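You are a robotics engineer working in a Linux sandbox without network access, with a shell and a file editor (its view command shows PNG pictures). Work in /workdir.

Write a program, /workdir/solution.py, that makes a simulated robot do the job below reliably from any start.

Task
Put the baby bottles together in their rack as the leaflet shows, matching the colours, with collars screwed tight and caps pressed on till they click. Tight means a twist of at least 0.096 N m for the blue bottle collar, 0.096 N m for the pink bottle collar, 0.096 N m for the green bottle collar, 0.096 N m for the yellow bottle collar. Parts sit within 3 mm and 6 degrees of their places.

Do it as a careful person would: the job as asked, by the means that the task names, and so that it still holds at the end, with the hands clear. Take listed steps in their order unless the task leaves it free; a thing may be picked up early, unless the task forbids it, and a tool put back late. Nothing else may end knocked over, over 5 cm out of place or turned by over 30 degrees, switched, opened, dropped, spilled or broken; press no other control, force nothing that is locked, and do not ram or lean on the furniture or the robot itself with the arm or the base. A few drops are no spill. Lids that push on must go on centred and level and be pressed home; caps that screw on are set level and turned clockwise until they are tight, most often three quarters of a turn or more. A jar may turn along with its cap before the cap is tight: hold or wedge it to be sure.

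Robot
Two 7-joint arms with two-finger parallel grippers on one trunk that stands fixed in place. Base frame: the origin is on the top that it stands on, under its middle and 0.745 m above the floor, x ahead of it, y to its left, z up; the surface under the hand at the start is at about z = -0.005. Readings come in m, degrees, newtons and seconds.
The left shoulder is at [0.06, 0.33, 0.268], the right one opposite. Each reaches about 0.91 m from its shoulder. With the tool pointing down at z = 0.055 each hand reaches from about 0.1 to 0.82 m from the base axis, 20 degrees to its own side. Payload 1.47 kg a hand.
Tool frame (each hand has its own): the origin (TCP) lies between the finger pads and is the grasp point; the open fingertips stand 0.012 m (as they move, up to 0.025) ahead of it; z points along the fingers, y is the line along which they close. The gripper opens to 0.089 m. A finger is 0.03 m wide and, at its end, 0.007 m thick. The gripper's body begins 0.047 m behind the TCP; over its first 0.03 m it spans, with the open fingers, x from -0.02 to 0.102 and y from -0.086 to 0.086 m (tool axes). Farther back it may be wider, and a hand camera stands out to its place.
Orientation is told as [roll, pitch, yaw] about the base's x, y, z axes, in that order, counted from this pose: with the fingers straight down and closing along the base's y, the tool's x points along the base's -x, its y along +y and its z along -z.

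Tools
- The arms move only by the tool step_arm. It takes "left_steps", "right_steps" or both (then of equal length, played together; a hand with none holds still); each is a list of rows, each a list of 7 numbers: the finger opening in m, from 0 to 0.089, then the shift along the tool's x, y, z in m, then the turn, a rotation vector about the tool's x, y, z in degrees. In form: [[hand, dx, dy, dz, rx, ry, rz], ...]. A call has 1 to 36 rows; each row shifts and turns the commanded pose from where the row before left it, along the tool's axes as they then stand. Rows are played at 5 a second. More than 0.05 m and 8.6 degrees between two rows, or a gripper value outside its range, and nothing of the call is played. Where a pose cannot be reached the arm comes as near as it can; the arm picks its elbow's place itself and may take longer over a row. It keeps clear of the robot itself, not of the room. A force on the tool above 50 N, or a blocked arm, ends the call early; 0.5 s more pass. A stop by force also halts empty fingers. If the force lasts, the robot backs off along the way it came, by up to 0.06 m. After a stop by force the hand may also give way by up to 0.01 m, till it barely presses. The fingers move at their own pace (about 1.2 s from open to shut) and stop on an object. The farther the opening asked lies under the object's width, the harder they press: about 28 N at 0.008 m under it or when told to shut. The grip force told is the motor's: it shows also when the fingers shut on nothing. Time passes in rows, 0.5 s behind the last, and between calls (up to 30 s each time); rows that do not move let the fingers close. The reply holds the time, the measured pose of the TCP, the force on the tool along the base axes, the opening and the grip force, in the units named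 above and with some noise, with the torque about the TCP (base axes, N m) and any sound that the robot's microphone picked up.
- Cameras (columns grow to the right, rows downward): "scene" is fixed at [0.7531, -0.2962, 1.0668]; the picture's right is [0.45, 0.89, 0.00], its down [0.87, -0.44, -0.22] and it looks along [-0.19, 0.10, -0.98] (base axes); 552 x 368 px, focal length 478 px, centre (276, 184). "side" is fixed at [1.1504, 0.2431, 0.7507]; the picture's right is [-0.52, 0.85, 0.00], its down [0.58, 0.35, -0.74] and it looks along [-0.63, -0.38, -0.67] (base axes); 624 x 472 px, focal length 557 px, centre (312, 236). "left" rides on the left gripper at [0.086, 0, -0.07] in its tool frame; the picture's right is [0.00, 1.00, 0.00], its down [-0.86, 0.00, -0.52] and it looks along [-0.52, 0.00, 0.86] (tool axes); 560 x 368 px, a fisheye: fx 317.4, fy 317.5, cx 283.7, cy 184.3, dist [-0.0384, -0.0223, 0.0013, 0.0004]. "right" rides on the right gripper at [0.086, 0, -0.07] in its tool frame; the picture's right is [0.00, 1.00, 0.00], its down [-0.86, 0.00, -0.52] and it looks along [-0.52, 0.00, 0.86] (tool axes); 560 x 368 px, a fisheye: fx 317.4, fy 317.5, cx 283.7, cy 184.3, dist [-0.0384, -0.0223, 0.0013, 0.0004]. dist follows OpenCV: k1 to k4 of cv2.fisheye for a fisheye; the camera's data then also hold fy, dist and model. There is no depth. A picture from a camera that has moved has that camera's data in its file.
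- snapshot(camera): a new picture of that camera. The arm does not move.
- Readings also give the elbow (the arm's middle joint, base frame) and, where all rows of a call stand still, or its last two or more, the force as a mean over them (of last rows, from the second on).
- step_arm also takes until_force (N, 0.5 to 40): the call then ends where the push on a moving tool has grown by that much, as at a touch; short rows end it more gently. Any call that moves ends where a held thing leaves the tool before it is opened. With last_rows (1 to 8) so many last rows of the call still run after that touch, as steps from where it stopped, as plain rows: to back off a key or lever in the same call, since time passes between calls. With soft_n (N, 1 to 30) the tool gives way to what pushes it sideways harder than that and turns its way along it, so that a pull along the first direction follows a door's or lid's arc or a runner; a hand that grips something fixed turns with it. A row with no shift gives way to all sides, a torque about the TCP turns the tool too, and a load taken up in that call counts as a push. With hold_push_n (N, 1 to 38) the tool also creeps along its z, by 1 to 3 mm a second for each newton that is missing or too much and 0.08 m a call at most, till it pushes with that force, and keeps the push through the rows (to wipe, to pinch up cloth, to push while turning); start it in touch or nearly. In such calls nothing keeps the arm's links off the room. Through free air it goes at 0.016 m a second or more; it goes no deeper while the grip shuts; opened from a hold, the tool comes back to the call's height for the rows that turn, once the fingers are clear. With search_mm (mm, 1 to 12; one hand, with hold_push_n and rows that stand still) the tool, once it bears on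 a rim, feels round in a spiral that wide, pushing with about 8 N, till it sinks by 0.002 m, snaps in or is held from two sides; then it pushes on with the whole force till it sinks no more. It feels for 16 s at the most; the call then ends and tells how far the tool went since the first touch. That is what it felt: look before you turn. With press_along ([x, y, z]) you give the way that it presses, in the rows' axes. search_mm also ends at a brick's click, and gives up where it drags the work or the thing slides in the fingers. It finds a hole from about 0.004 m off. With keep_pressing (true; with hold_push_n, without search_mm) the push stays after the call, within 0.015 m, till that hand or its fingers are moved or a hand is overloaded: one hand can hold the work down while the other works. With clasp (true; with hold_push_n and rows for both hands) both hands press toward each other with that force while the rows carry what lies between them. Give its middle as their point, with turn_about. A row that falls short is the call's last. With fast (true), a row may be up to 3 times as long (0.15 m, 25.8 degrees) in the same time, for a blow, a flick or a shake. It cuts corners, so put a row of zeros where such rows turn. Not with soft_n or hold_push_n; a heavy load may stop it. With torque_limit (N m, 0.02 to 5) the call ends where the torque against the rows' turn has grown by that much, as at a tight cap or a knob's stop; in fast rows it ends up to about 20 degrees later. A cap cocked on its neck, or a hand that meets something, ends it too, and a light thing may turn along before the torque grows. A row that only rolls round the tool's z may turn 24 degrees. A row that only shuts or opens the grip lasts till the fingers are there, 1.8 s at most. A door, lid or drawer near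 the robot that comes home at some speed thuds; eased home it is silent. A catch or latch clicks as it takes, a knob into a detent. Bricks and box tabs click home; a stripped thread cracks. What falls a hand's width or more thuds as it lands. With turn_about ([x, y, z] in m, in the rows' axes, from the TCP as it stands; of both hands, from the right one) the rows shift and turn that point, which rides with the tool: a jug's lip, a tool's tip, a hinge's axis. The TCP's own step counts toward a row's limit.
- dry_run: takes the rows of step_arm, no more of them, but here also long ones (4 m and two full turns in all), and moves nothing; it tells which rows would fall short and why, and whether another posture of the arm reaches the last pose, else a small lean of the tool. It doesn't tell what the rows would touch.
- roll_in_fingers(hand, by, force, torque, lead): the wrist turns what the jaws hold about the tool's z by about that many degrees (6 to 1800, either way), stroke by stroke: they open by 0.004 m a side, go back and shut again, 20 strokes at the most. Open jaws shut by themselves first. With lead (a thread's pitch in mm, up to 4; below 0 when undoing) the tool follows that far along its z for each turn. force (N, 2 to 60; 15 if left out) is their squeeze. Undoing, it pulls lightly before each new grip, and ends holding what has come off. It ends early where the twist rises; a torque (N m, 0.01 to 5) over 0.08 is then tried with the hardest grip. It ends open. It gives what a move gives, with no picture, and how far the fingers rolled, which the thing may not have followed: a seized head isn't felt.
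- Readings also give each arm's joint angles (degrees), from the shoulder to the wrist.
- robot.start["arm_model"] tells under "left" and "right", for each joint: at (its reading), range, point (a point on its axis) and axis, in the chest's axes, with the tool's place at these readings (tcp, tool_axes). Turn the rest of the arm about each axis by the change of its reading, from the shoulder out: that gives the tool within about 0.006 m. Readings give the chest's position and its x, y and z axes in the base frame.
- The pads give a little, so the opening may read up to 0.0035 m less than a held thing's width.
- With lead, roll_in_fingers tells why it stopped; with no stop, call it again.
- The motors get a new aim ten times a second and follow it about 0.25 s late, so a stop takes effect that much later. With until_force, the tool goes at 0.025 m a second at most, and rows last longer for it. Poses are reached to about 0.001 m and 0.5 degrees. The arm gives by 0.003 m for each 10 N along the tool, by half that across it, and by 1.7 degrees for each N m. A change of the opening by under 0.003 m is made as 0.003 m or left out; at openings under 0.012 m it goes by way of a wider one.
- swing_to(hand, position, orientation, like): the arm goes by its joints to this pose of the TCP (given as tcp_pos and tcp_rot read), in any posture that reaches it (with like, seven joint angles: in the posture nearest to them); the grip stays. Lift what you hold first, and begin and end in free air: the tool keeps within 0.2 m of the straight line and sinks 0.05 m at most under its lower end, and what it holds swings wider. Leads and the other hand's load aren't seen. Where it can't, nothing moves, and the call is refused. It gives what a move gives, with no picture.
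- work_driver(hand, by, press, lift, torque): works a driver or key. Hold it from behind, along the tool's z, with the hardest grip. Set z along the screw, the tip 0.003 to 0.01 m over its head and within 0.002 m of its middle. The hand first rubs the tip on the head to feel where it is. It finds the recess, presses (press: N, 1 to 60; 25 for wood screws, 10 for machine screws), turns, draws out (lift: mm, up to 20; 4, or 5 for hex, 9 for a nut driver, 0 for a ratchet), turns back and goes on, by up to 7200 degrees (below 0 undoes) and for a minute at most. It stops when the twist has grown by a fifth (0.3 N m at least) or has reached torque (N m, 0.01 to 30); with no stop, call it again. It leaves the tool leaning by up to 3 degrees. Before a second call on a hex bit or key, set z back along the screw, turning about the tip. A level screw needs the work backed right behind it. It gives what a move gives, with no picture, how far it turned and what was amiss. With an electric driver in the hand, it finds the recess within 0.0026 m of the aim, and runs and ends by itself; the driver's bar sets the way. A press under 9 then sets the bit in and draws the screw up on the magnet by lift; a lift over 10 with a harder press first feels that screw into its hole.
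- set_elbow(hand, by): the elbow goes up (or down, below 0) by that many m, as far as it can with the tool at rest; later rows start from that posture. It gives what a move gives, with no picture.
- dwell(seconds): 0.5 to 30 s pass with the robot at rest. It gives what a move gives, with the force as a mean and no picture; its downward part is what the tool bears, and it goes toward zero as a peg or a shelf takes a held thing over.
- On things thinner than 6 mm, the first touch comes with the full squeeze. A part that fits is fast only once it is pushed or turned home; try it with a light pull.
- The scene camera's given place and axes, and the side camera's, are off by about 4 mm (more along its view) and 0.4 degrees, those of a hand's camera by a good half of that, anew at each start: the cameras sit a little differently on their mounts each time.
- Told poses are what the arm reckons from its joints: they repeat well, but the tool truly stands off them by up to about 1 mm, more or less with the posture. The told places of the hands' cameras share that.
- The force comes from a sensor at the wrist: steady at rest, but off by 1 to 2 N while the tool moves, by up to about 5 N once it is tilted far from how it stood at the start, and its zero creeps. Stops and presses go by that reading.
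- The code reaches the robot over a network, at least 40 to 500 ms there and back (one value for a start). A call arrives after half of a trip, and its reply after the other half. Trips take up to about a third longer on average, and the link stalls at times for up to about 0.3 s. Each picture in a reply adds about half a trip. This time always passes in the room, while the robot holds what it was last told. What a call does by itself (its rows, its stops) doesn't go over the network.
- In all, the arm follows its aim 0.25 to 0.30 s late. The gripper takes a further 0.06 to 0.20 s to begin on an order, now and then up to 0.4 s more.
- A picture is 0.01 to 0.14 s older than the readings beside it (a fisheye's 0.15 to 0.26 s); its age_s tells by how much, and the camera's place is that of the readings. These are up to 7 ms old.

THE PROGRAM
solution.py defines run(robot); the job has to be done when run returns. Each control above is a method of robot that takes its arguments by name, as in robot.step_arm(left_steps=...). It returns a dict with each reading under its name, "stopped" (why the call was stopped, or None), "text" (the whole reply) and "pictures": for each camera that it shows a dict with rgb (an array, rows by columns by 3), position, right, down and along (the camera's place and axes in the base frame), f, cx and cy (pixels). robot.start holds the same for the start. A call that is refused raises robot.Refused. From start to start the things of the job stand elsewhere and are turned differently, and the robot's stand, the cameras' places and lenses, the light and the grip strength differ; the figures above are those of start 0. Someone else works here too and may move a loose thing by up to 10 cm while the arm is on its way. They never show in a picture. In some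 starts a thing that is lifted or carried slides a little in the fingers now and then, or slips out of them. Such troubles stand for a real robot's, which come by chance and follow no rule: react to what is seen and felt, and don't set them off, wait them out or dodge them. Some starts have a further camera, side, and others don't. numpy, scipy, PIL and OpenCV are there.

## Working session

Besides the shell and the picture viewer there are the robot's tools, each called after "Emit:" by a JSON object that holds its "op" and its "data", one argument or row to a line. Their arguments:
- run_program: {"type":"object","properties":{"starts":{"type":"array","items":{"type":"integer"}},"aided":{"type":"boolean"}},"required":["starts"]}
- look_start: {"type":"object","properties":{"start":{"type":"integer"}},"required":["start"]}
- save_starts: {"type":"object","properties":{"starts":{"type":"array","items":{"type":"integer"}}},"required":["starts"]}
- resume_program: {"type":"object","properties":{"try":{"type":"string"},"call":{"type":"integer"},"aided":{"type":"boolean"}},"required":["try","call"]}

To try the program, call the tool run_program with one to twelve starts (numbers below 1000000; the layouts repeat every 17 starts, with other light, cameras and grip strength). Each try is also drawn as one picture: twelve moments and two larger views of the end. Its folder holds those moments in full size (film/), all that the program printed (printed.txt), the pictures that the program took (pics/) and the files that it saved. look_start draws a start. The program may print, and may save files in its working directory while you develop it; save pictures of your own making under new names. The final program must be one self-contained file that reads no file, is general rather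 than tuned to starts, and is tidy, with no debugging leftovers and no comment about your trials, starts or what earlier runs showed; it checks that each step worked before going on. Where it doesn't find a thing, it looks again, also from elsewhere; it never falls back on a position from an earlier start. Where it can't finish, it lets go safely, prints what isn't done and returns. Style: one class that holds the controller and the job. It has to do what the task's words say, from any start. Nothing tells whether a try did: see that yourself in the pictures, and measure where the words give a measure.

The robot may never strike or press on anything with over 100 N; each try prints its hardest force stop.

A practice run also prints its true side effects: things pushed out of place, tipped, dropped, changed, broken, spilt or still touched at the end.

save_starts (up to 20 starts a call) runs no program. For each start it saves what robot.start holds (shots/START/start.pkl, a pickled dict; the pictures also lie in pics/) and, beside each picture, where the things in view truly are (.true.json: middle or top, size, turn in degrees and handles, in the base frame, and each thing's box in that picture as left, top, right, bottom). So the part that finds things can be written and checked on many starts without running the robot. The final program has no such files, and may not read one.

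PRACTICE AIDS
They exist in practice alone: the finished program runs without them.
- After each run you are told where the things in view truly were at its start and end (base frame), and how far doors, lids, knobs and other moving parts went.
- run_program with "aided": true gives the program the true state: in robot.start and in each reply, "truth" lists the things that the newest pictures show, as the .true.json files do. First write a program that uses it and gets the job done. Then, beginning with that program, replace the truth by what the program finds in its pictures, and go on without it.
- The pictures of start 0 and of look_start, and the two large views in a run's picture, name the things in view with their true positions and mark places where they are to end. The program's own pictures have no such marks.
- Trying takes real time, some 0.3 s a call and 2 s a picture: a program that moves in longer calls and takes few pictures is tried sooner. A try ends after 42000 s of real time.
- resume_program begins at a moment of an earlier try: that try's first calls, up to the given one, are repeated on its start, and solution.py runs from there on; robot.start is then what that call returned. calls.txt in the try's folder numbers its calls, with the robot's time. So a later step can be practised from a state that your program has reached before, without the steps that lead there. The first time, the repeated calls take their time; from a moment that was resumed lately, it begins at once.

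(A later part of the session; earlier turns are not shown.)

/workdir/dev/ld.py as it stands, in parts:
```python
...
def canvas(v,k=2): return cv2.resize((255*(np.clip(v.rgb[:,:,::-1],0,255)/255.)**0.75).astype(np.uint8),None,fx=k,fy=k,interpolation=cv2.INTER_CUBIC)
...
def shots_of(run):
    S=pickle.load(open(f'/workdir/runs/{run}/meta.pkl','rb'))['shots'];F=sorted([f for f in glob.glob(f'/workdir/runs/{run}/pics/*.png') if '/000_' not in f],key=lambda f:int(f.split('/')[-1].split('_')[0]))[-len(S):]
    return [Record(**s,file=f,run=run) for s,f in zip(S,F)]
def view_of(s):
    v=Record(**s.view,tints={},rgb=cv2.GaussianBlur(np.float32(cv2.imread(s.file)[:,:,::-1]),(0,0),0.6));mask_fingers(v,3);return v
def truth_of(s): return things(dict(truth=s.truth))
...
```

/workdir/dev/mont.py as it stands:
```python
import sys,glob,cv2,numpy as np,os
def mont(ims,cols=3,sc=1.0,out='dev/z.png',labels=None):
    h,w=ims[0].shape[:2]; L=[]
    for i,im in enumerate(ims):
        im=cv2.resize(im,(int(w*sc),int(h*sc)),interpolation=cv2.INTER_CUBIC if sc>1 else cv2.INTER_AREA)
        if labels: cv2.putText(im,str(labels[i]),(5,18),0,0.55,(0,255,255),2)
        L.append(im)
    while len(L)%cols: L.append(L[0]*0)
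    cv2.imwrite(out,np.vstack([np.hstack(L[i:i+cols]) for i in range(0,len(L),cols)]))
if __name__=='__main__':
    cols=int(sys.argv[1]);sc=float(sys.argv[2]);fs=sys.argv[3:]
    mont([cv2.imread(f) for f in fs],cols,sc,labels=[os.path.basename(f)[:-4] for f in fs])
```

```bash
cd /workdir && tail -c +24001 dev/src/e_job.py
```

```text
AN) & (self.reach(hand, seat.place) < 0.66 + 0.003 * leans) & (grip.fits and not doubtful)
                extra = 60 * ~direct + 50 * (leans > MOST_SLANT + RIGHTING[part.kind]) + 10 * (not grip.fits) + 2 * (hand != self.hand)
                if way := self.plan(hand, poses, costs + extra, grip.width + SLACK, ups, rise, [part]):
                    plans.append(changed(way, part=part, grip=grip, direct=direct[way.index], lean=leans[way.index]))
        return min(plans, key=lambda plan: plan.cost, default=None)

    def choose(self, seat, mishaps):
        """A way to take a loose part that belongs on this seat, or else one that leaves no room for that."""
        wanted = [part for part in self.loose if (part.kind, part.colour) == (seat.kind, seat.colour)]
        if not wanted:
            raise RuntimeError("it is not to be seen")
        for part in sorted(wanted, key=lambda part: (middle(part)[2] < self.mat.place[2] + 0.09, part.place[1])):
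            if plan := self.plan_grasp(part, seat, mishaps):
                return plan
        gaps = [np.linalg.norm(middle(part) - middle(wanted[0])) for part in self.loose]
        for i in np.argsort(gaps)[1:]:
            if gaps[i] < 0.12 and (plan := self.plan_grasp(self.loose[i], seat, mishaps)):
                return changed(plan, direct=False)
        raise RuntimeError("there is no room to grip it")

    def plan_seating(self, kind, colour):
        axes = turn(np.outer(np.arange(0, 360, 10), Z)) @ holding(self.held, np.zeros(3), self.tool.axes).axes
        target = self.seat("bottle", colour).place + Z * SET_DOWN[kind]
        poses = Record(place=target - axes @ self.held.place, axes=axes)
        costs = 6 * np.abs(axes[:, :, 1] @ self.rack.axes[:, 1])
        return self.plan(self.hand, poses, costs, self.held.grip.width + 0.012, rise=max(self.ceiling() - target[2], 0.075))

    def plan_aside(self, seat):
        """A way to stand the held part on the mat, or else to lay it down, so that the next grip is a better one."""
        held, spots = self.held, self.free_spots(seat)
        indices, yaws, tilts = grid(np.arange(len(spots)), np.arange(0, 360, 15), [*range(-45, 46, 5), -90, 90]).T
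        pitches = np.degrees(np.arctan2(held.axes[0, 2], -held.axes[2, 2])) + tilts
        standing = np.abs(tilts) <= RIGHTING[held.kind]
        axes = tool_axes(yaws, pitches)
        places = spots[indices] - axes @ middle(held)
        places[:, 2] = self.mat.place[2] - (axes[:, 2] @ surface(held).T).min(axis=1)
        slants = angle_between(axes[:, :, 2], -Z)
        costs = 4 * indices + np.where(standing, np.abs(tilts), 200) + 1.5 * np.maximum(slants - 45, 0)
        left, ways = (slants < MOST_SLANT) & (standing | (np.abs(tilts) == 90)), []
        while len(ways) < 16 and left.any():
            way = self.plan(self.hand, Record(place=places[left], axes=axes[left]), costs[left], held.grip.width + SLACK,
                            rise=self.ceiling() - self.mat.place[2])
            if not way:
                break
            after = self.plan_grasp(let_go(absolute(way.pose, held), self.mat), seat)
            if after and after.direct and after.room > 0.008:
                return way
            ways.append(changed(way, cost=way.cost + (after.cost if after else 500)))
            best = np.flatnonzero(left)[way.index]
            left &= (indices != indices[best]) | (np.cos(np.radians(yaws - yaws[best])) < 0.8) & ~standing[best]
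        if not ways:
            raise RuntimeError("there is no room to set it down")
        return min(ways, key=lambda way: way.cost)

    def free_spots(self, seat):
        """Spots on the mat that this hand and the one nearest the seat can reach, the roomiest and handiest first."""
        taker = min(SIDES, key=lambda hand: self.reach(hand, seat.place))
        spots = to_base(self.mat, grid(*(np.arange(low + 0.04, high - 0.035, 0.015) for low, high in self.mat.limits), [0]))
        free = cdist(spots[:, :2], self.obstacles()[:, :2]).min(axis=1)
        costs = (2000 * np.maximum(0.075 - free, 0) + 100 * np.abs(self.reach(taker, spots) - 0.5)
                 + 1000 * np.maximum(np.maximum(self.reach(self.hand, spots), self.reach(taker, spots)) - 0.66, 0))
        chosen = []
        for i in np.argsort(costs):
            if free[i] > 0.04 and all(np.linalg.norm(spots[i] - spots[j]) > 0.05 for j in chosen):
                chosen.append(i)
        return spots[chosen[:8]]

    # Moving

    @property
    def arm(self):
        return self.arms[self.hand]

    @property
    def tool(self):
        axes = Rotation.from_euler("xyz", self.reading("tcp_rot"), degrees=True).as_matrix() @ TOOL_DOWN
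        return Record(place=self.reading("tcp_pos"), axes=axes)

    def reading(self, name):
        return np.array(self.readings[f"{self.hand}_{name}"])

    def call(self, control, **arguments):
        """Runs one of the robot's controls, makes sure that a held part still is, and tells whether it was stopped."""
        self.readings = getattr(self.robot, control)(**arguments)
        self.clicked |= "snap" in self.readings["text"].partition("heard:")[2]
        if self.held and self.reading("width") < self.held.grip.squeeze + 0.0015:
            self.held = None
            raise RuntimeError("it slipped out of the fingers")
        return bool(self.readings["stopped"])

    def play(self, rows, **options):
        steps = [[float(self.opening), *map(float, row)] for row in rows]
        return self.call("step_arm", **{f"{self.hand}_steps": steps}, **options)

    def grip(self, opening):
        if opening != self.opening:
            self.opening = opening
            self.play([STILL])

    def move(self, pose, step=0.03, **options):
        """Moves the tool straight to a pose, and tells whether it was stopped on the way."""
        goal = relative(self.tool, pose)
        spin = turn_vector(goal.axes)
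        count = min(int(max(np.linalg.norm(goal.place) / step, np.linalg.norm(spin) / 8)) + 1, 34)
        rows = [np.r_[goal.place @ turn(spin * row / count), spin] / count for row in range(count)]
        return self.play(rows + [STILL] * 2, **options)

    def approach(self, pose):
        if self.move(pose, until_force=7):
            raise RuntimeError("the hand met something on its way")

    def touch(self, pose):
        return self.move(pose, 0.0015, until_force=3.5)

    def push(self, rows, force):
        self.play([STILL] * rows, hold_push_n=force, press_along=(-self.give() @ self.tool.axes).tolist())

    def give(self):
        """The way in which the arm gives under a straight push down: up, and somewhat away from the shoulder."""
        return unit(Z + 0.3 * unit((self.tool.place - self.arm.shoulder) * (1, 1, 0)))

    def ease(self):
        """Backs off until the hand bears no more."""
        for _ in range(6):
            force = self.reading("contact_force")[2] - self.unloaded
            if force < 2:
                return
            self.move(shifted(self.tool, self.give() * 0.00055 * force), 0.004)

    def withdraw(self):
        """Lifts the hand, with what it holds, above everything."""
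        lowest = surface(absolute(self.tool, self.held))[:, 2].min() if self.held else self.tool.place[2] - 0.025
        up = unit(3 * Z - self.tool.axes[:, 2])
        if lowest < self.ceiling():
            self.move(shifted(self.tool, up * (self.ceiling() - lowest) / up[2]))

    def travel(self, goal):
        """Swings the arm to a pose in free air, by way of points higher up and further out if need be."""
        arm, obstacles, blocks = self.arm, self.obstacles(), hand_blocks(self.opening)
        if self.held:
            blocks = np.vstack([blocks, [np.stack([surface(self.held).min(axis=0), surface(self.held).max(axis=0)], axis=1)]])
        detours = [[shifted(end, away) for end in ends] for away in ((0, 0, 0.05), (0.06, 0, 0.05), (0.03, 0, 0.13))
                   for ends in ([goal], [self.tool], [self.tool, goal])]
        best = Record(room=-1)
        for route in ([*stops, goal] for stops in [[], *detours]):
            angles, reached = joint_angles(arm, Record(place=np.array([p.place for p in route]), axes=np.array([p.axes for p in route])))
            if reached[:-1].all():
                path = np.linspace([self.reading("joint angles"), *angles[:-1]], angles, 16, axis=1).reshape(-1, 7)[1:-1]
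                room = min(block_room(arm_pose(arm, path), blocks, obstacles), link_room(arm, path, obstacles))
                if room > best.room + 0.002:
                    best = Record(room=room, route=route, angles=angles)
                if room > 0.8 * AMPLE:
                    break
        for pose, angles in zip(best.route, best.angles):
            if self.swing(pose, angles):
                raise RuntimeError("the arm was stopped on its way")

    def swing(self, pose, angles):
        """Goes to a pose by the joints, or in straight pieces along that way, and tells whether it was stopped."""
        orientation = Rotation.from_matrix(pose.axes @ TOOL_DOWN).as_euler("xyz", degrees=True)
        try:
            return self.call("swing_to", hand=self.hand, position=pose.place.tolist(), orientation=orientation.tolist(),
                             like=angles.tolist())
        except self.robot.Refused:
            path = arm_pose(self.arm, np.linspace(self.reading("joint angles"), angles, 6))
            return any(self.move(stop) for stop in [*(select(path, i) for i in range(1, 5)), pose])

    def park(self):
        self.grip(OPEN)
        self.travel(Record(place=np.array([0.36, self.arm.side * 0.52, 0.35]), axes=tool_axes(180 + self.arm.side * 20)))

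    def use(self, hand):
        if hand != self.hand:
            self.park()
            self.hand = hand


def run(robot):
    BottleAssembly(robot).run()
```

```bash
cd /workdir && cat dev/lg.sh; cat dev/ld.py; cat dev/ed.py; grep -E "=====|MISHAP|FORCED" runs/021_start12/log.txt | head -60
```

```text
# lg.sh run "kind colour" nth [regex]
awk -v k="===== $2" -v m=$3 '/^=====/{on=0} index($0,k)==1{n++; if(n==m)on=1} on' /workdir/runs/$1/log.txt | grep -E "${4:-.}" | grep -v -E "survey|^     |SURVEY" | sed -E 's/stopped in row/ST/; s/\((right|left) hand\)//; s/ q \[[^]]*\]//; s/the force on the tool/F/; s/; the commanded pose.*//; s/, / /g; s/  +/ /g; s/0\.([0-9]{2})/.\1/g; s/ t[0-9.]+ / /' | cut -c1-${W:-170}
import pickle,sys,glob,numpy as np,cv2
sys.path.insert(0,'/workdir/dev')
from mont import mont
for f in sorted(glob.glob('/workdir/dev/src/*.py')): exec(compile(open(f).read(),f,'exec'))
np.set_printoptions(precision=4,suppress=True,linewidth=180)
def things(p):
    T=p['truth']; return T['things'] if isinstance(T,dict) else T
def toolpose(p):
    h=p['cam'];r=p['read']; return np.array(r[h+'_tcp_pos']),Rotation.from_euler('xyz',r[h+'_tcp_rot'],degrees=True).as_matrix()@TOOL_DOWN
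def canvas(v,k=2): return cv2.resize((255*(np.clip(v.rgb[:,:,::-1],0,255)/255.)**0.75).astype(np.uint8),None,fx=k,fy=k,interpolation=cv2.INTER_CUBIC)
def dots(im,uv,col=(0,0,255),k=2,r=1):
    for u in uv.reshape(-1,2): cv2.circle(im,(int(round((u[0]*k+(k-1)/2)*8)),int(round((u[1]*k+(k-1)/2)*8))),r*8,col,-1,cv2.LINE_AA,3)
def mkview(p):
    h=p['cam'];t,R=toolpose(p); v=make_view(p,h,Record(place=t,axes=R),p['read'][h+'_width']); v.tag=p['tag']; v.truth=things(p) if p.get('truth') else None; v.tool=Record(place=t,axes=R); return v
def load_survey(d):
    S=[p for p in pickle.load(open(d+'/shots.pkl','rb')) if p['cam'] in SIDES]
    V=[mkview(p) for p in S]
    rack=fit(find_rack(V[:1],0.03),V[:1],[.02,.02,.02,0,0,5],(10,6,4,2,2)); s0=rack.score; racks={};M={}
    for h in SIDES:
        m=M[h]=np.zeros(6);W=[v for v in V if v.hand==h]
        racks[h]=fit(rack,W,[.02,.02,.02,0,0,5],(14,10,7,5,3,2,2,2),mounting=m)
        for v in W: mask_fingers(v,2)
    T={}
    for v in V:
        for t in v.truth:
            if not any(k[0]==t['name'] and np.linalg.norm(np.array(k[1])-t['centre'])<0.02 for k in T): T[(t['name'],tuple(t['centre']))]=t
    return V,racks,M,list(T.values()),s0
def kindcol(t):
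    w=t['name'].split(); return w[-1],('tan' if w[-1]=='teat' else w[0])
def prep(d):
    V,R,M,T,s0=load_survey(d)
    for h in SIDES:
        W=[v for v in V if v.hand==h];w=white_of(R[h],W)
        for v in W: v.white=w
    return V,R,T
def compare(p,T):
    L=[t for t in T if kindcol(t)==(p.kind,p.colour)]
    if not L: return None,np.zeros(3)+9,0
    t=min(L,key=lambda t:np.linalg.norm(middle(p)-t['centre']));return t,(middle(p)-t['centre'])*1000,angle_between(p.axes[:,2],Z)-t['tilt']
def draw(im,v,p,k=2,others=()):
    e=model_edges(p.kind,to_local(p,v.place))
    for r,c in ((0,(0,0,255)),(1,(255,0,0)),(2,(0,255,255))): dots(im,project(v,to_base(p,e[e[:,9]==r,:3])),c,k)
def crop(v,c,parts=(),col=None,r=36,k=4):
    im=canvas(v,k)
    if col: im=cv2.cvtColor(cv2.resize((tint(v,col)*255).astype(np.uint8),None,fx=k,fy=k),cv2.COLOR_GRAY2BGR)
    for p in parts: draw(im,v,p,k)
    u=project(v,np.array(c))*k; return cv2.getRectSubPix(im,(2*r*k,2*r*k),(int(u[0]),int(u[1])))
def near(V,c,n): 
    c=np.array(c); return sorted([v for v in V if sample(v.free,project(v,c)[None,None])>.5],key=lambda v:np.linalg.norm(v.place-c))[:n]
def arms_of(s): return {h:Record(chest=np.array(s['chest position']),**{k:np.array(v) for k,v in s['arm_model'][h].items()}) for h in SIDES}
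def start_of(i): return pickle.load(open(f'/workdir/shots/{i}/start.pkl','rb'))
def fixedview(p):
    v=make_view({**p,'fy':p['f'],'dist':[1/3,2/15,17/315,62/2835]},'fixed',Record(place=np.array([0,0,-50.]),axes=np.eye(3)),0.05);v.free[:]=1;return v
def boxes(im,v,T,B,k=1,col=(0,0,255)):
    for b in B:
        u=project(v,to_base(T,grid(*b)))*k
        for a in range(8):
            for d in (1,2,4):
                if not a&d: cv2.line(im,tuple(u[a].round().astype(int)),tuple(u[a|d].round().astype(int)),col,1)
def shots_of(run):
    S=pickle.load(open(f'/workdir/runs/{run}/meta.pkl','rb'))['shots'];F=sorted([f for f in glob.glob(f'/workdir/runs/{run}/pics/*.png') if '/000_' not in f],key=lambda f:int(f.split('/')[-1].split('_')[0]))[-len(S):]
    return [Record(**s,file=f,run=run) for s,f in zip(S,F)]
def view_of(s):
    v=Record(**s.view,tints={},rgb=cv2.GaussianBlur(np.float32(cv2.imread(s.file)[:,:,::-1]),(0,0),0.6));mask_fingers(v,3);return v
def truth_of(s): return things(dict(truth=s.truth))
def held_of(s,v):
    p=absolute(s.tool,s.held);w=2*np.abs(to_local(s.tool,v.fingers[0])[:,1]).min();y=s.held.axes[1];p.squash=np.eye(3)-(1-min(w/s.held.grip.width,1))*np.outer(y,y);return p
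def draw(im,v,p,k=2,others=()):
    e=model_edges(p.kind,to_local(p,v.place))
    for r,c in ((0,(0,0,255)),(1,(255,0,0)),(2,(0,255,255))): dots(im,project(v,to_base(p,e[e[:,9]==r,:3]@getattr(p,'squash',np.eye(3)))),c,k)
def surveys_of(run):
    """Lists (shots of a survey, the next shot)."""
    S=shots_of(run);R=[];cur=[]
    for i,s in enumerate(S):
        if s.where.endswith('look_from'): cur.append(s)
        elif cur: R.append((cur,s));cur=[]
    return R
def calibrated(run):
    S=shots_of(run);M={}
    for s in S:
        v=s.view
        if not s.where.startswith('prepare'): M[v['hand']]=(np.r_[(v['place']-v['told_place'])@v['told_axes'],turn_vector(v['told_axes'].T@v['axes'])],v['white'])
    def f(s):
        v=view_of(s);mount(v,M[v.hand][0]);v.white=M[v.hand][1];mask_fingers(v,3);return v
    return f
def all_truth(shots):
    T=[]
    for s in shots[::-1]:
        T+=[t for t in truth_of(s) if not any(u['name']==t['name'] and np.linalg.norm(np.subtract(u['centre'],t['centre']))<.02 for u in T)]
    return T
def job_at(s,q=None):
    """The job's state at a shot."""
    St=pickle.load(open(f'/workdir/runs/{s.run}/meta.pkl','rb'))['states'];j=BottleAssembly.__new__(BottleAssembly);vars(j).update(pickle.loads(St[max([n for n in St if n<=s.n] or [min(St)])]))
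    j.hand=h=s.view['hand'];j.held=s.held;j.rack=s.rack;j.mat=s.mat;P=s.parts[:len(s.parts)-bool(s.held)]
    j.loose=[p for p in P if hasattr(p,'score')];j.placed={(k,c) for k in PROFILES for c in COLOURS if any(p.kind==k and np.allclose(p.place,j.seat(k,c).place) for p in P)}
    j.opening=w=2*np.abs(to_local(s.tool,s.view['fingers'][0])[:,1]).min()
    j.readings={h+'_tcp_pos':s.tool.place,h+'_tcp_rot':Rotation.from_matrix(s.tool.axes@TOOL_DOWN).as_euler('xyz',degrees=True),h+'_width':w,h+'_joint angles':q}
    return j
class Refused(Exception): pass
def sub(f,*pairs):
    import glob
    p=glob.glob(f'/workdir/dev/src/{f}*.py')[0] if len(f)==1 else '/workdir/dev/'+f;s=open(p).read()
    for a,b in zip(pairs[::2],pairs[1::2]):
        assert s.count(a)==1,(s.count(a),a[:80]);s=s.replace(a,b)
    open(p,'w').write(s)
def redef(f,text):
    """Replaces each function or method given in text (appends after the previous one if new)."""
    import glob,re
    p=glob.glob(f'/workdir/dev/src/{f}*.py')[0];s=open(p).read();text=text.strip('\n');ind=text[:len(text)-len(text.lstrip())];end=len(s.rstrip('\n'))
    for d in re.split(r'\n+(?='+ind+'def )',text):
        name=re.match(r'\s*def (\w+)',d)[1];m=re.search(r'^'+ind+'def '+name+r'\(.*(?:\n+'+ind+r' .*)*',s,re.M)
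        if m: s=s[:m.start()]+d+s[m.end():];end=m.start()+len(d)
        else: d=('\n\n' if ind else '\n\n\n')+d;s=s[:end]+d+s[end:];end+=len(d)
    open(p,'w').write(s)
===== bottle blue call 52
FORCED DROP 0.83
MISHAP it slipped out of the fingers
===== bottle pink call 132
MISHAP it is no longer where it was
===== bottle green call 168
===== bottle yellow call 200
===== bottle blue call 231
===== bottle pink call 262
===== teat blue call 394
FORCED DROP 0.16
MISHAP it slipped out of the fingers
===== teat pink call 439
FORCED DROP 0.26
MISHAP it slipped out of the fingers
===== teat green call 529
FORCED DROP 0.94
MISHAP it slipped out of the fingers
===== teat yellow call 620
FORCED DROP 0.3
MISHAP it slipped out of the fingers
===== teat blue call 710
===== teat pink call 741
MISHAP the bottle is no longer where it was
===== teat green call 793
MISHAP the bottle is no longer where it was
===== teat yellow call 844
===== collar blue call 876
===== collar yellow call 944
===== cap blue call 1019
MISHAP there is no room to grip it
===== cap yellow call 1093
===== cap blue call 1134
MISHAP there is no room to grip it
===== cap blue call 1161
MISHAP there is no room to grip it
===== cap blue call 1186
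MISHAP there is no room to grip it
===== cap blue call 1211
MISHAP there is no room to grip it
===== cap blue call 1236
MISHAP there is no room to grip it
```

```bash
cd /workdir && awk '/^===== teat green call 529/{on=1} /^===== teat green call 793/{on=0} on' runs/021_start12/log.txt | grep -v -E "survey|^     " | sed -E 's/stopped in row/ST/; s/\((right|left) hand\)//; s/ q \[[^]]*\]//; s/the force on the tool/F/; s/; the commanded pose.*//; s/, / /g; s/  +/ /g; s/0\.([0-9]{2})/.\1/g; s/ t[0-9.]+ / /' | grep -v "fit follow" | cut -c1-150 | head -130; cat runs/021_start12/printed.txt | cut -c1-200 | head -30
```

```text
===== teat green call 529
PLAN left teat tan [ .4493 -.0108 .0125] tilt 110.8 score .85 ERR [-0.7 0.2 0.5] truetilt 111 yaw 175.0 lean 98 cost 255 room .0040 direct False
530 pick.grip l [.4239 .1596 .3375] [-0.1 10.1 -172.1] F [0.1 -0.3 0.8] Tz -.01 w .0476 0.1 
531 pick.travel.swing l [.4064 -.0285 .1726] [-14.3 -13.7 81.8] F [0.1 -0.6 1.2] Tz .04 w .0476 0.0 
 => follow teat tan [ .449 -.0116 .013 ] tilt 109.3 score .74 ERR [-1. -0.6 1. ] truetilt 111 yaw 175.0
534 pick.approach.move l [.4262 -.0225 .0906] [-14.4 -13.6 82.0] F [0.2 -0.7 1.1] Tz .03 w .0476 0.1 
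 => follow teat tan [ .4488 -.012 .0135] tilt 107.7 score .80 ERR [-1.2 -1. 1.5] truetilt 111 yaw 175.0
537 pick.approach.move l [.443 -.0187 .0338] [-14.4 -13.6 82.0] F [0.1 -0.8 1.0] Tz .05 w .0476 0.0 
 => follow teat tan [ .4487 -.012 .0134] tilt 107.6 score .76 ERR [-1.3 -1. 1.4] truetilt 111 yaw 175.0
540 pick.grip l [.4431 -.0189 .0336] [-14.4 -13.6 82.0] F [0.1 -0.7 1.2] Tz .04 w .02 11.3 
541 pick.move l [.4381 -.0206 .0522] [-14.4 -13.6 82.0] F [0.0 -0.6 1.0] Tz .03 w .02 11.2 
542 pick.move l [.4052 -.0277 .1735] [-14.4 -13.6 81.9] F [0.2 -0.6 0.9] Tz .03 w .02 11.4 
545 put_aside.travel.swing l [.4606 .3834 .1809] [-0.1 4.3 -135.0] F [0.3 -0.2 0.2] Tz -.01 w .02 11.9 
546 put_aside.move l [.4608 .3826 .061] [0.3 4.7 -135.2] F [0.1 0.0 0.4] Tz 0.0 w .02 12.1 
547 put_aside.touch.move l [.4608 .3825 .0418] [0.0 4.4 -134.9] F [0.2 -0.2 0.9] Tz 0.0 w .02 11.8 ST 14 : F changed by as much as was asked
548 put_aside.release.grip l [.4608 .3825 .0417] [0.0 4.4 -134.8] F [0.3 -0.2 0.5] Tz -.01 w .048 0.2 
549 put_aside.release.move l [.461 .3827 .072] [0.0 4.4 -134.9] F [0.4 -0.1 0.3] Tz 0.0 w .048 0.1 
550 put_aside.release.withdraw.move l [.4602 .3817 .1661] [0.0 4.4 -134.9] F [0.4 -0.2 0.4] Tz -.01 w .048 0.1 
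SURVEY True rack [.5091 .0713 .0272] tilt 0.0 score .77 yaw 8.18 [(array([-.0012 -.0011 -.0058 .1311 .1879 .2222]) np.int64(-90)) (array([-.0018 .0028
PLAN left teat tan [.6495 .0522 .0222] tilt 0.0 score .87 ERR [-0.5 0.2 0.2] truetilt 0 yaw 98.0 lean 0 cost 2 room .0180 direct True
577 pick.use.park.travel.swing r [.3602 -.5199 .35] [0.0 -0.1 160.0] F [-0.5 -0.2 0.0] Tz -.01 w .0888 0.1 
578 pick.grip l [.3603 .5206 .3503] [0.0 0.0 -159.8] F [0.4 -0.1 0.3] Tz -.01 w .0484 0.1 
579 pick.travel.swing l [.6496 .0507 .1749] [0.0 -0.1 148.9] F [0.6 -0.4 0.3] Tz -.01 w .0484 0.1 
 => follow teat tan [.6491 .0513 .0222] tilt 0.0 score .73 ERR [-0.9 -0.7 0.2] truetilt 0 yaw 98.0
582 pick.approach.move l [.6487 .0512 .0952] [0.1 0.0 149.0] F [0.3 -0.1 0.1] Tz -.01 w .0484 0.1 
 => follow teat tan [.6492 .0514 .0222] tilt 0.0 score .79 ERR [-0.8 -0.6 0.2] truetilt 0 yaw 98.0
585 pick.approach.move l [.6495 .0521 .0349] [0.1 0.0 149.0] F [0.3 0.0 0.2] Tz 0.0 w .0484 0.0 
 => follow teat tan [.6493 .0514 .0222] tilt 0.0 score .77 ERR [-0.7 -0.6 0.2] truetilt 0 yaw 98.0
588 pick.grip l [.6496 .0521 .0352] [0.1 0.0 148.5] F [0.3 0.1 0.5] Tz 0.0 w .0196 11.0 
589 pick.move l [.6493 .052 .0552] [0.1 0.0 148.5] F [0.3 0.0 0.1] Tz -.01 w .0196 11.2 
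590 pick.move l [.6496 .0514 .1751] [0.1 0.0 148.5] F [0.4 0.0 0.2] Tz -.01 w .0196 11.6 
FORCED DROP .94
591 move l [.5119 .1065 .2078] [0.1 0.0 148.5] F [0.2 0.1 0.3] Tz -.02 w .0196 11.6 
592 grip l [.5121 .1063 .2078] [0.1 0.0 148.5] F [0.3 -0.1 0.5] Tz -.03 w .03 0.1 
593 grip l [.512 .1063 .2078] [0.1 0.0 148.5] F [0.2 -0.1 0.5] Tz -.03 w .0152 0.0 
MISHAP it slipped out of the fingers
594 free_hand.grip l [.5121 .1063 .2077] [0.1 0.0 148.5] F [0.1 -0.2 0.5] Tz -.03 w .0272 0.1 
SURVEY True rack [.5091 .0719 .0272] tilt 0.0 score .73 yaw 8.05 [(array([-.0012 -.0011 -.0058 .1311 .1879 .2222]) np.int64(-90)) (array([-.0018 .0028
===== teat yellow call 620
PLAN right teat tan [.494 .1144 .1207] tilt 65.2 score .77 ERR [ 0. -0.6 0.7] truetilt 68 yaw 84.0 lean 22 cost 98 room .0107 direct False
621 pick.grip r [.4517 -.0378 .3369] [-0.1 9.9 -171.8] F [-0.2 0.2 0.2] Tz -.02 w .058 0.0 
622 pick.travel.swing r [.4709 .1262 .1981] [-0.2 -42.6 -25.5] F [-0.1 -0.4 1.4] Tz .04 w .058 0.1 
 => follow teat tan [.4931 .1155 .12 ] tilt 67.1 score .75 ERR [-0.9 0.5 -0. ] truetilt 68 yaw 84.0
625 pick.approach.move r [.4749 .1246 .1837] [-0.2 -42.6 -25.1] F [-0.4 -0.2 0.9] Tz .04 w .058 0.0 
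 => follow teat tan [.4934 .1153 .1196] tilt 68.5 score .86 ERR [-0.6 0.3 -0.4] truetilt 68 yaw 84.0
628 pick.approach.move r [.4937 .1146 .1286] [0.4 -42.8 -25.5] F [-0.4 -0.6 1.1] Tz .08 w .058 0.0 
 => follow teat tan [.4932 .1155 .12 ] tilt 67.1 score .75 ERR [-0.8 0.5 0. ] truetilt 68 yaw 84.0
631 pick.grip r [.4937 .1152 .1298] [0.4 -42.8 -25.5] F [-0.9 0.0 3.2] Tz .04 w .0324 14.9 
632 pick.move r [.4879 .1181 .1466] [0.3 -42.8 -25.4] F [-0.3 -0.5 1.0] Tz .01 w .032 14.4 
633 pick.move r [.4703 .1254 .1985] [0.4 -42.8 -25.5] F [-0.4 -0.3 0.7] Tz .05 w .032 14.0 
636 put_aside.travel.swing r [.5429 -.1527 .1652] [-0.1 24.2 -165.2] F [-0.2 -0.1 0.6] Tz -.01 w .0288 7.1 
637 put_aside.move r [.5428 -.1522 .0461] [0.4 24.5 -164.5] F [-0.3 -0.1 0.2] Tz -.01 w .0288 6.5 
638 put_aside.touch.move r [.5428 -.1523 .0304] [-0.1 24.2 -165.2] F [-0.4 -0.3 1.2] Tz 0.0 w .0288 6.3 ST 13 : F changed by as much as was asked
639 put_aside.release.grip r [.5428 -.1523 .0304] [-0.1 24.2 -165.2] F [-0.5 -0.2 0.6] Tz 0.0 w .0584 0.1 
640 put_aside.release.move r [.5428 -.1525 .0601] [-0.1 24.2 -165.2] F [-0.4 -0.4 1.0] Tz .01 w .0584 0.2 
641 put_aside.release.withdraw.move r [.5315 -.1559 .1659] [-0.1 24.2 -165.2] F [-0.6 -0.1 0.6] Tz -.01 w .0584 0.1 
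SURVEY True rack [.509 .0715 .0272] tilt 0.0 score .50 yaw 8.23 [(array([-.0012 -.0011 -.0058 .1311 .1879 .2222]) np.int64(-90)) (array([-.0018 .0028 
PLAN left teat tan [ .5532 -.1491 .0222] tilt 0.0 score .87 ERR [ 0.2 -0.1 0.2] truetilt 0 yaw -35.0 lean 0 cost 0 room .0180 direct True
668 pick.grip l [.4239 .1602 .3369] [0.0 10.2 -172.1] F [-0.3 -0.3 0.8] Tz 0.0 w .048 0.0 
669 pick.travel.swing l [.5538 -.1495 .1752] [0.0 -0.1 139.6] F [0.0 -0.2 0.7] Tz 0.0 w .048 0.0 
 => follow teat tan [ .5528 -.1498 .0222] tilt 0.0 score .77 ERR [-0.2 -0.8 0.2] truetilt 0 yaw -35.0
672 pick.approach.move l [.5528 -.1495 .0953] [0.0 -0.1 139.7] F [-0.2 -0.1 0.3] Tz -.03 w .048 0.1 
 => follow teat tan [ .5527 -.1497 .0222] tilt 0.0 score .81 ERR [-0.3 -0.7 0.2] truetilt 0 yaw -35.0
675 pick.approach.move l [.5526 -.1504 .035] [0.0 0.1 139.4] F [0.0 -0.1 0.3] Tz -.01 w .048 0.0 
 => follow teat tan [ .5526 -.1498 .0222] tilt 0.0 score .78 ERR [-0.4 -0.8 0.2] truetilt 0 yaw -35.0
678 pick.grip l [.5526 -.1504 .0351] [0.0 0.1 139.4] F [-0.2 0.0 0.4] Tz -.01 w .02 11.4 
679 pick.move l [.5519 -.1504 .0551] [0.0 0.1 139.4] F [0.0 -0.1 0.2] Tz -.01 w .02 11.5 
680 pick.move l [.5536 -.1487 .1749] [0.1 0.1 139.3] F [-0.1 -0.2 0.3] Tz -.01 w .02 11.7 
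FORCED DROP 0.3
681 move l [.5357 -.0468 .1848] [0.0 0.1 139.4] F [0.1 -0.1 0.3] Tz -.01 w .02 11.5 
682 grip l [.5355 -.0471 .1858] [0.0 0.1 139.3] F [-0.2 -0.2 0.3] Tz 0.0 w .0304 0.1 
683 grip l [.5355 -.0471 .1857] [0.0 0.1 139.3] F [0.0 -0.1 0.4] Tz -.01 w .0152 0.0 
MISHAP it slipped out of the fingers
684 free_hand.grip l [.5355 -.0471 .1857] [0.0 0.1 139.3] F [0.1 -0.1 0.1] Tz -.02 w .0272 0.0 
SURVEY True rack [.5091 .0715 .0272] tilt 0.0 score .49 yaw 8.25 [(array([-.0012 -.0011 -.0058 .1311 .1879 .2222]) np.int64(-90)) (array([-.0018 .0028
===== teat blue call 710
PLAN right teat tan [ .5359 -.0469 .1272] tilt 2.0 score .82 ERR [-0.1 0.1 1.2] truetilt 0 yaw -44.0 lean 0 cost 4 room .0131 direct True
711 pick.grip r [.4526 -.038 .3374] [0.0 10.1 -171.8] F [0.1 0.0 0.3] Tz -.01 w .0484 0.1 
712 pick.travel.swing r [.5372 -.0502 .2104] [-2.1 -0.1 -175.7] F [-0.2 -0.3 1.3] Tz -.02 w .0484 0.0 
 => follow teat tan [ .5359 -.0468 .1268] tilt 1.3 score .77 ERR [-0.1 0.2 0.8] truetilt 0 yaw -44.0
715 pick.approach.move r [.5356 -.049 0.2] [-1.9 0.0 -175.7] F [0.0 0.1 0.1] Tz -.01 w .0484 0.0 
 => follow teat tan [ .536 -.0467 .1265] tilt 0.7 score .81 ERR [-0. 0.3 0.5] truetilt 0 yaw -44.0
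718 pick.approach.move r [.5366 -.0475 .1393] [-1.9 0.0 -175.7] F [-0.1 -0.3 0.2] Tz -.01 w .0484 0.0 
 => follow teat tan [ .536 -.0467 .1264] tilt 0.6 score .81 ERR [-0. 0.3 0.4] truetilt 0 yaw -44.0
721 pick.grip r [.5367 -.0475 .1394] [-1.9 0.0 -176.2] F [-0.5 0.1 0.2] Tz -.01 w .02 11.9 
722 pick.move r [.5365 -.0477 .1592] [-1.9 0.0 -176.2] F [-0.2 0.1 0.1] Tz -.02 w .02 11.6 
723 pick.move r [.5362 -.0499 .2102] [-1.9 0.0 -176.2] F [-0.1 -0.2 0.1] Tz -.01 w .02 11.3 
724 put_in.travel.swing r [.5269 -.0434 .2102] [0.1 0.5 -86.1] F [-0.2 0.0 0.3] Tz -.01 w .02 11.6 
 fit see_place rack [.509 .0718 .0272] tilt 0.0 score .64 yaw 8.30
 fit see_place bottle blue [ .5258 -.044 .0557] tilt 0.0 score .83 ERR [-0.2 0. -0.3] truetilt 0 yaw -174.0
727 put_in.move r [.5254 -.0434 .1999] [0.1 0.5 -86.2] F [-0.4 -0.3 0.3] Tz -.01 w .02 11.3 
 fit see_place rack [.5089 .0715 .0272] tilt 0.0 score .62 yaw 8.39
 fit see_place bottle blue [ .5259 -.0442 .0557] tilt 0.0 score .82 ERR [-0.1 -0.2 -0.3] truetilt 0 yaw -174.0
730 put_in.move r [.5257 -.0437 .1842] [0.0 0.4 -86.1] F [-0.1 -0.1 0.1] Tz -.01 w .02 11.6 
731 put_in.move r [.5259 -.0438 .1481] [0.0 0.4 -86.1] F [-0.6 0.2 0.5] Tz -.01 w .02 11.6 
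732 put_in.touch.move r [.5263 -.0437 .1355] [-0.1 0.5 -86.1] F [-0.3 -0.4 0.8] Tz -.01 w .02 11.7 ST 12 : F changed by as much as was asked
733 put_in.release.grip r [.5263 -.0437 .1354] [-0.1 0.5 -86.1] F [-0.1 -0.4 0.3] Tz -.01 w .0384 0.1 
734 put_in.release.move r [.526 -.0436 .1652] [-0.1 0.5 -86.1] F [-0.1 -0.2 0.0] Tz -.01 w .0384 0.0 
735 put_in.release.withdraw.move r [.5257 -.0439 .2015] [-0.1 0.5 -86.1] F [-0.4 -0.1 0.1] Tz -.01 w .0384 0.1 
736 examine.travel.swing r [.5262 -.0445 .2014] [0.2 0.1 -91.3] F [-0.3 -0.1 0.1] Tz -.01 w .0384 0.0 
739 examine.travel.swing r [.5268 -.0442 .2013] [0.0 0.1 108.6] F [-0.4 -0.1 0.2] Tz -.01 w .0384 0.1 
 fit see_place rack [.5092 .072 .0272] tilt 0.0 score .49 yaw 8.22
 fit see_place bottle blue [ .526 -.044 .0557] tilt 0.0 score .58 ERR [-0. -0. -0.3] truetilt 0 yaw -174.0
 fit examine teat tan [ .5263 -.0444 .1228] tilt 0.1 score .81 ERR [ 0.3 -0.4 0.8] truetilt 0 yaw 46.0
===== teat pink call 741
PLAN left teat tan [.6021 .1011 .0222] tilt 0.0 score .88 ERR [0.1 0.1 0.2] truetilt 0 yaw -103.0 lean 0 cost 4 room .0147 direct True
742 pick.use.park.grip r [.5269 -.0442 .2014] [0.0 0.1 108.6] F [-0.3 0.1 0.2] Tz -.02 w .0888 0.1 
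743 pick.use.park.travel.swing r [.3599 -.5197 .3501] [0.0 0.2 159.8] F [-0.1 -0.1 0.3] Tz -.01 w .0888 0.0 
744 pick.grip l [.3602 .5197 .3499] [0.0 -0.1 -159.9] F [-0.1 0.0 0.1] Tz -.03 w .0484 0.0 
745 pick.travel.swing l [.6026 .1019 .2108] [0.0 0.2 150.3] F [-0.1 0.0 0.1] Tz -.02 w .0484 0.1 
 => follow teat tan [.6018 0.1 .0222] tilt 0.0 score .69 ERR [-0.2 -1. 0.2] truetilt 0 yaw -103.0
748 pick.approach.move l [.6011 .0992 .0945] [-0.2 -0.3 150.3] F [-0.2 0.0 0.1] Tz -.02 w .0484 0.1 
 => follow teat tan [.6017 .1005 .0222] tilt 0.0 score .75 ERR [-0.3 -0.5 0.2] truetilt 0 yaw -103.0
751 pick.approach.move l [.6014 .1004 .035] [0.0 0.1 150.3] F [-0.1 -0.1 0.3] Tz -.02 w .0484 0.1 
 => follow teat tan [.6017 .1004 .0222] tilt 0.0 score .75 ERR [-0.3 -0.6 0.2] truetilt 0 yaw -103.0
754 pick.grip l [.6015 .1004 .0353] [0.0 0.1 150.3] F [-0.2 0.1 0.2] Tz -.02 w .02 12.4 
755 pick.move l [.6013 .1002 .0555] [0.0 0.1 150.3] F [-0.2 0.0 0.0] Tz -.03 w .02 12.4 
756 pick.move l [.603 .102 .2104] [0.0 0.1 150.3] F [0.0 0.0 0.0] Tz -.02 w .02 12.0 
757 put_in.travel.swing l [.5149 .0334 .2105] [-0.1 0.0 100.4] F [0.0 0.0 0.0] Tz -.03 w .02 12.4 
 fit see_place rack [.509 .0712 .0272] tilt 0.0 score .54 yaw 8.05
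 fit see_place bottle pink [.5149 .0323 .0557] tilt 0.0 score .24 ERR [-20.1 14.3 4.7] truetilt 78 yaw -136.0
MISHAP the bottle is no longer where it was
762 free_hand.put_aside.travel.swing l [.6232 .0874 .2106] [0.2 0.1 150.1] F [-0.4 0.0 0.1] Tz -.02 w .02 12.9 
763 free_hand.put_aside.move l [.6231 .0881 .0548] [-0.2 0.1 150.0] F [-0.2 -0.2 0.0] Tz -.01 w .02 12.7 
764 free_hand.put_aside.touch.move l [.6231 .0884 .0354] [-0.2 0.1 150.0] F [-0.3 -0.1 0.3] Tz -.03 w .02 12.5 ST 17 : F changed by as much as was ask
765 free_hand.put_aside.release.grip l [.6231 .0884 .0354] [-0.2 0.1 150.0] F [-0.1 -0.1 0.1] Tz -.02 w .0484 0.1 
766 free_hand.put_aside.release.move l [.6232 .0883 .0655] [-0.2 0.1 150.0] F [-0.2 0.0 0.1] Tz -.03 w .0484 0.1 
767 free_hand.put_aside.release.withdraw.move l [.6229 .0886 .2011] [-0.2 0.1 150.0] F [-0.3 -0.1 0.1] Tz -.03 w .0484 0.1 
SURVEY True rack [.5091 .0717 .0272] tilt 0.0 score .58 yaw 8.25 [(array([-.0012 -.0011 -.0058 .1311 .1879 .2222]) np.int64(-90)) (array([-.0018 .0028
bottle for the blue place: it slipped out of the fingers.
bottle for the pink place: it is no longer where it was.
!! 732.5 grip ['heard: thud']
teat for the blue place: it slipped out of the fingers.
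!! 895.4 grip ['heard: thud']
teat for the pink place: it slipped out of the fingers.
teat for the green place: it slipped out of the fingers.
teat for the yellow place: it slipped out of the fingers.
teat for the pink place: the bottle is no longer where it was.
teat for the green place: the bottle is no longer where it was.
cap for the blue place: there is no room to grip it.
cap for the blue place: there is no room to grip it.
cap for the blue place: there is no room to grip it.
cap for the blue place: there is no room to grip it.
cap for the blue place: there is no room to grip it.
cap for the blue place: there is no room to grip it.
Not done: bottle for the pink place, bottle for the green place, teat for the pink place, teat for the green place, collar for the pink place, collar for the green place, cap for the blue place, cap f
[2628s real, cpu 359]
```

```bash
cd /workdir && export OMP_NUM_THREADS=1 OPENBLAS_NUM_THREADS=1 && cat dev/mont.py && cat > dev/a.py <<'E'
exec(open('dev/ld.py').read())
S=shots_of('021_start12')
ims=[]
for s in S:
    if 620<s.n<660:
        T=truth_of(s)
        print(s.n,s.where,[(t['name'],np.round(t['centre'],3).tolist(),t['tilt']) for t in T if t['name'] in('green bottle','pink bottle')])
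        ims.append(canvas(view_of(s),1))
mont(ims[:9],3)
E
python dev/a.py
```

```text
import sys,glob,cv2,numpy as np,os
def mont(ims,cols=3,sc=1.0,out='dev/z.png',labels=None):
    h,w=ims[0].shape[:2]; L=[]
    for i,im in enumerate(ims):
        im=cv2.resize(im,(int(w*sc),int(h*sc)),interpolation=cv2.INTER_CUBIC if sc>1 else cv2.INTER_AREA)
        if labels: cv2.putText(im,str(labels[i]),(5,18),0,0.55,(0,255,255),2)
        L.append(im)
    while len(L)%cols: L.append(L[0]*0)
    cv2.imwrite(out,np.vstack([np.hstack(L[i:i+cols]) for i in range(0,len(L),cols)]))
if __name__=='__main__':
    cols=int(sys.argv[1]);sc=float(sys.argv[2]);fs=sys.argv[3:]
    mont([cv2.imread(f) for f in fs],cols,sc,labels=[os.path.basename(f)[:-4] for f in fs])
624 pick []
627 pick []
630 pick []
635 put_aside []
645 survey.look_from []
648 survey.look_from []
651 survey.look_from []
654 survey.look_from []
658 survey.look_from []
```

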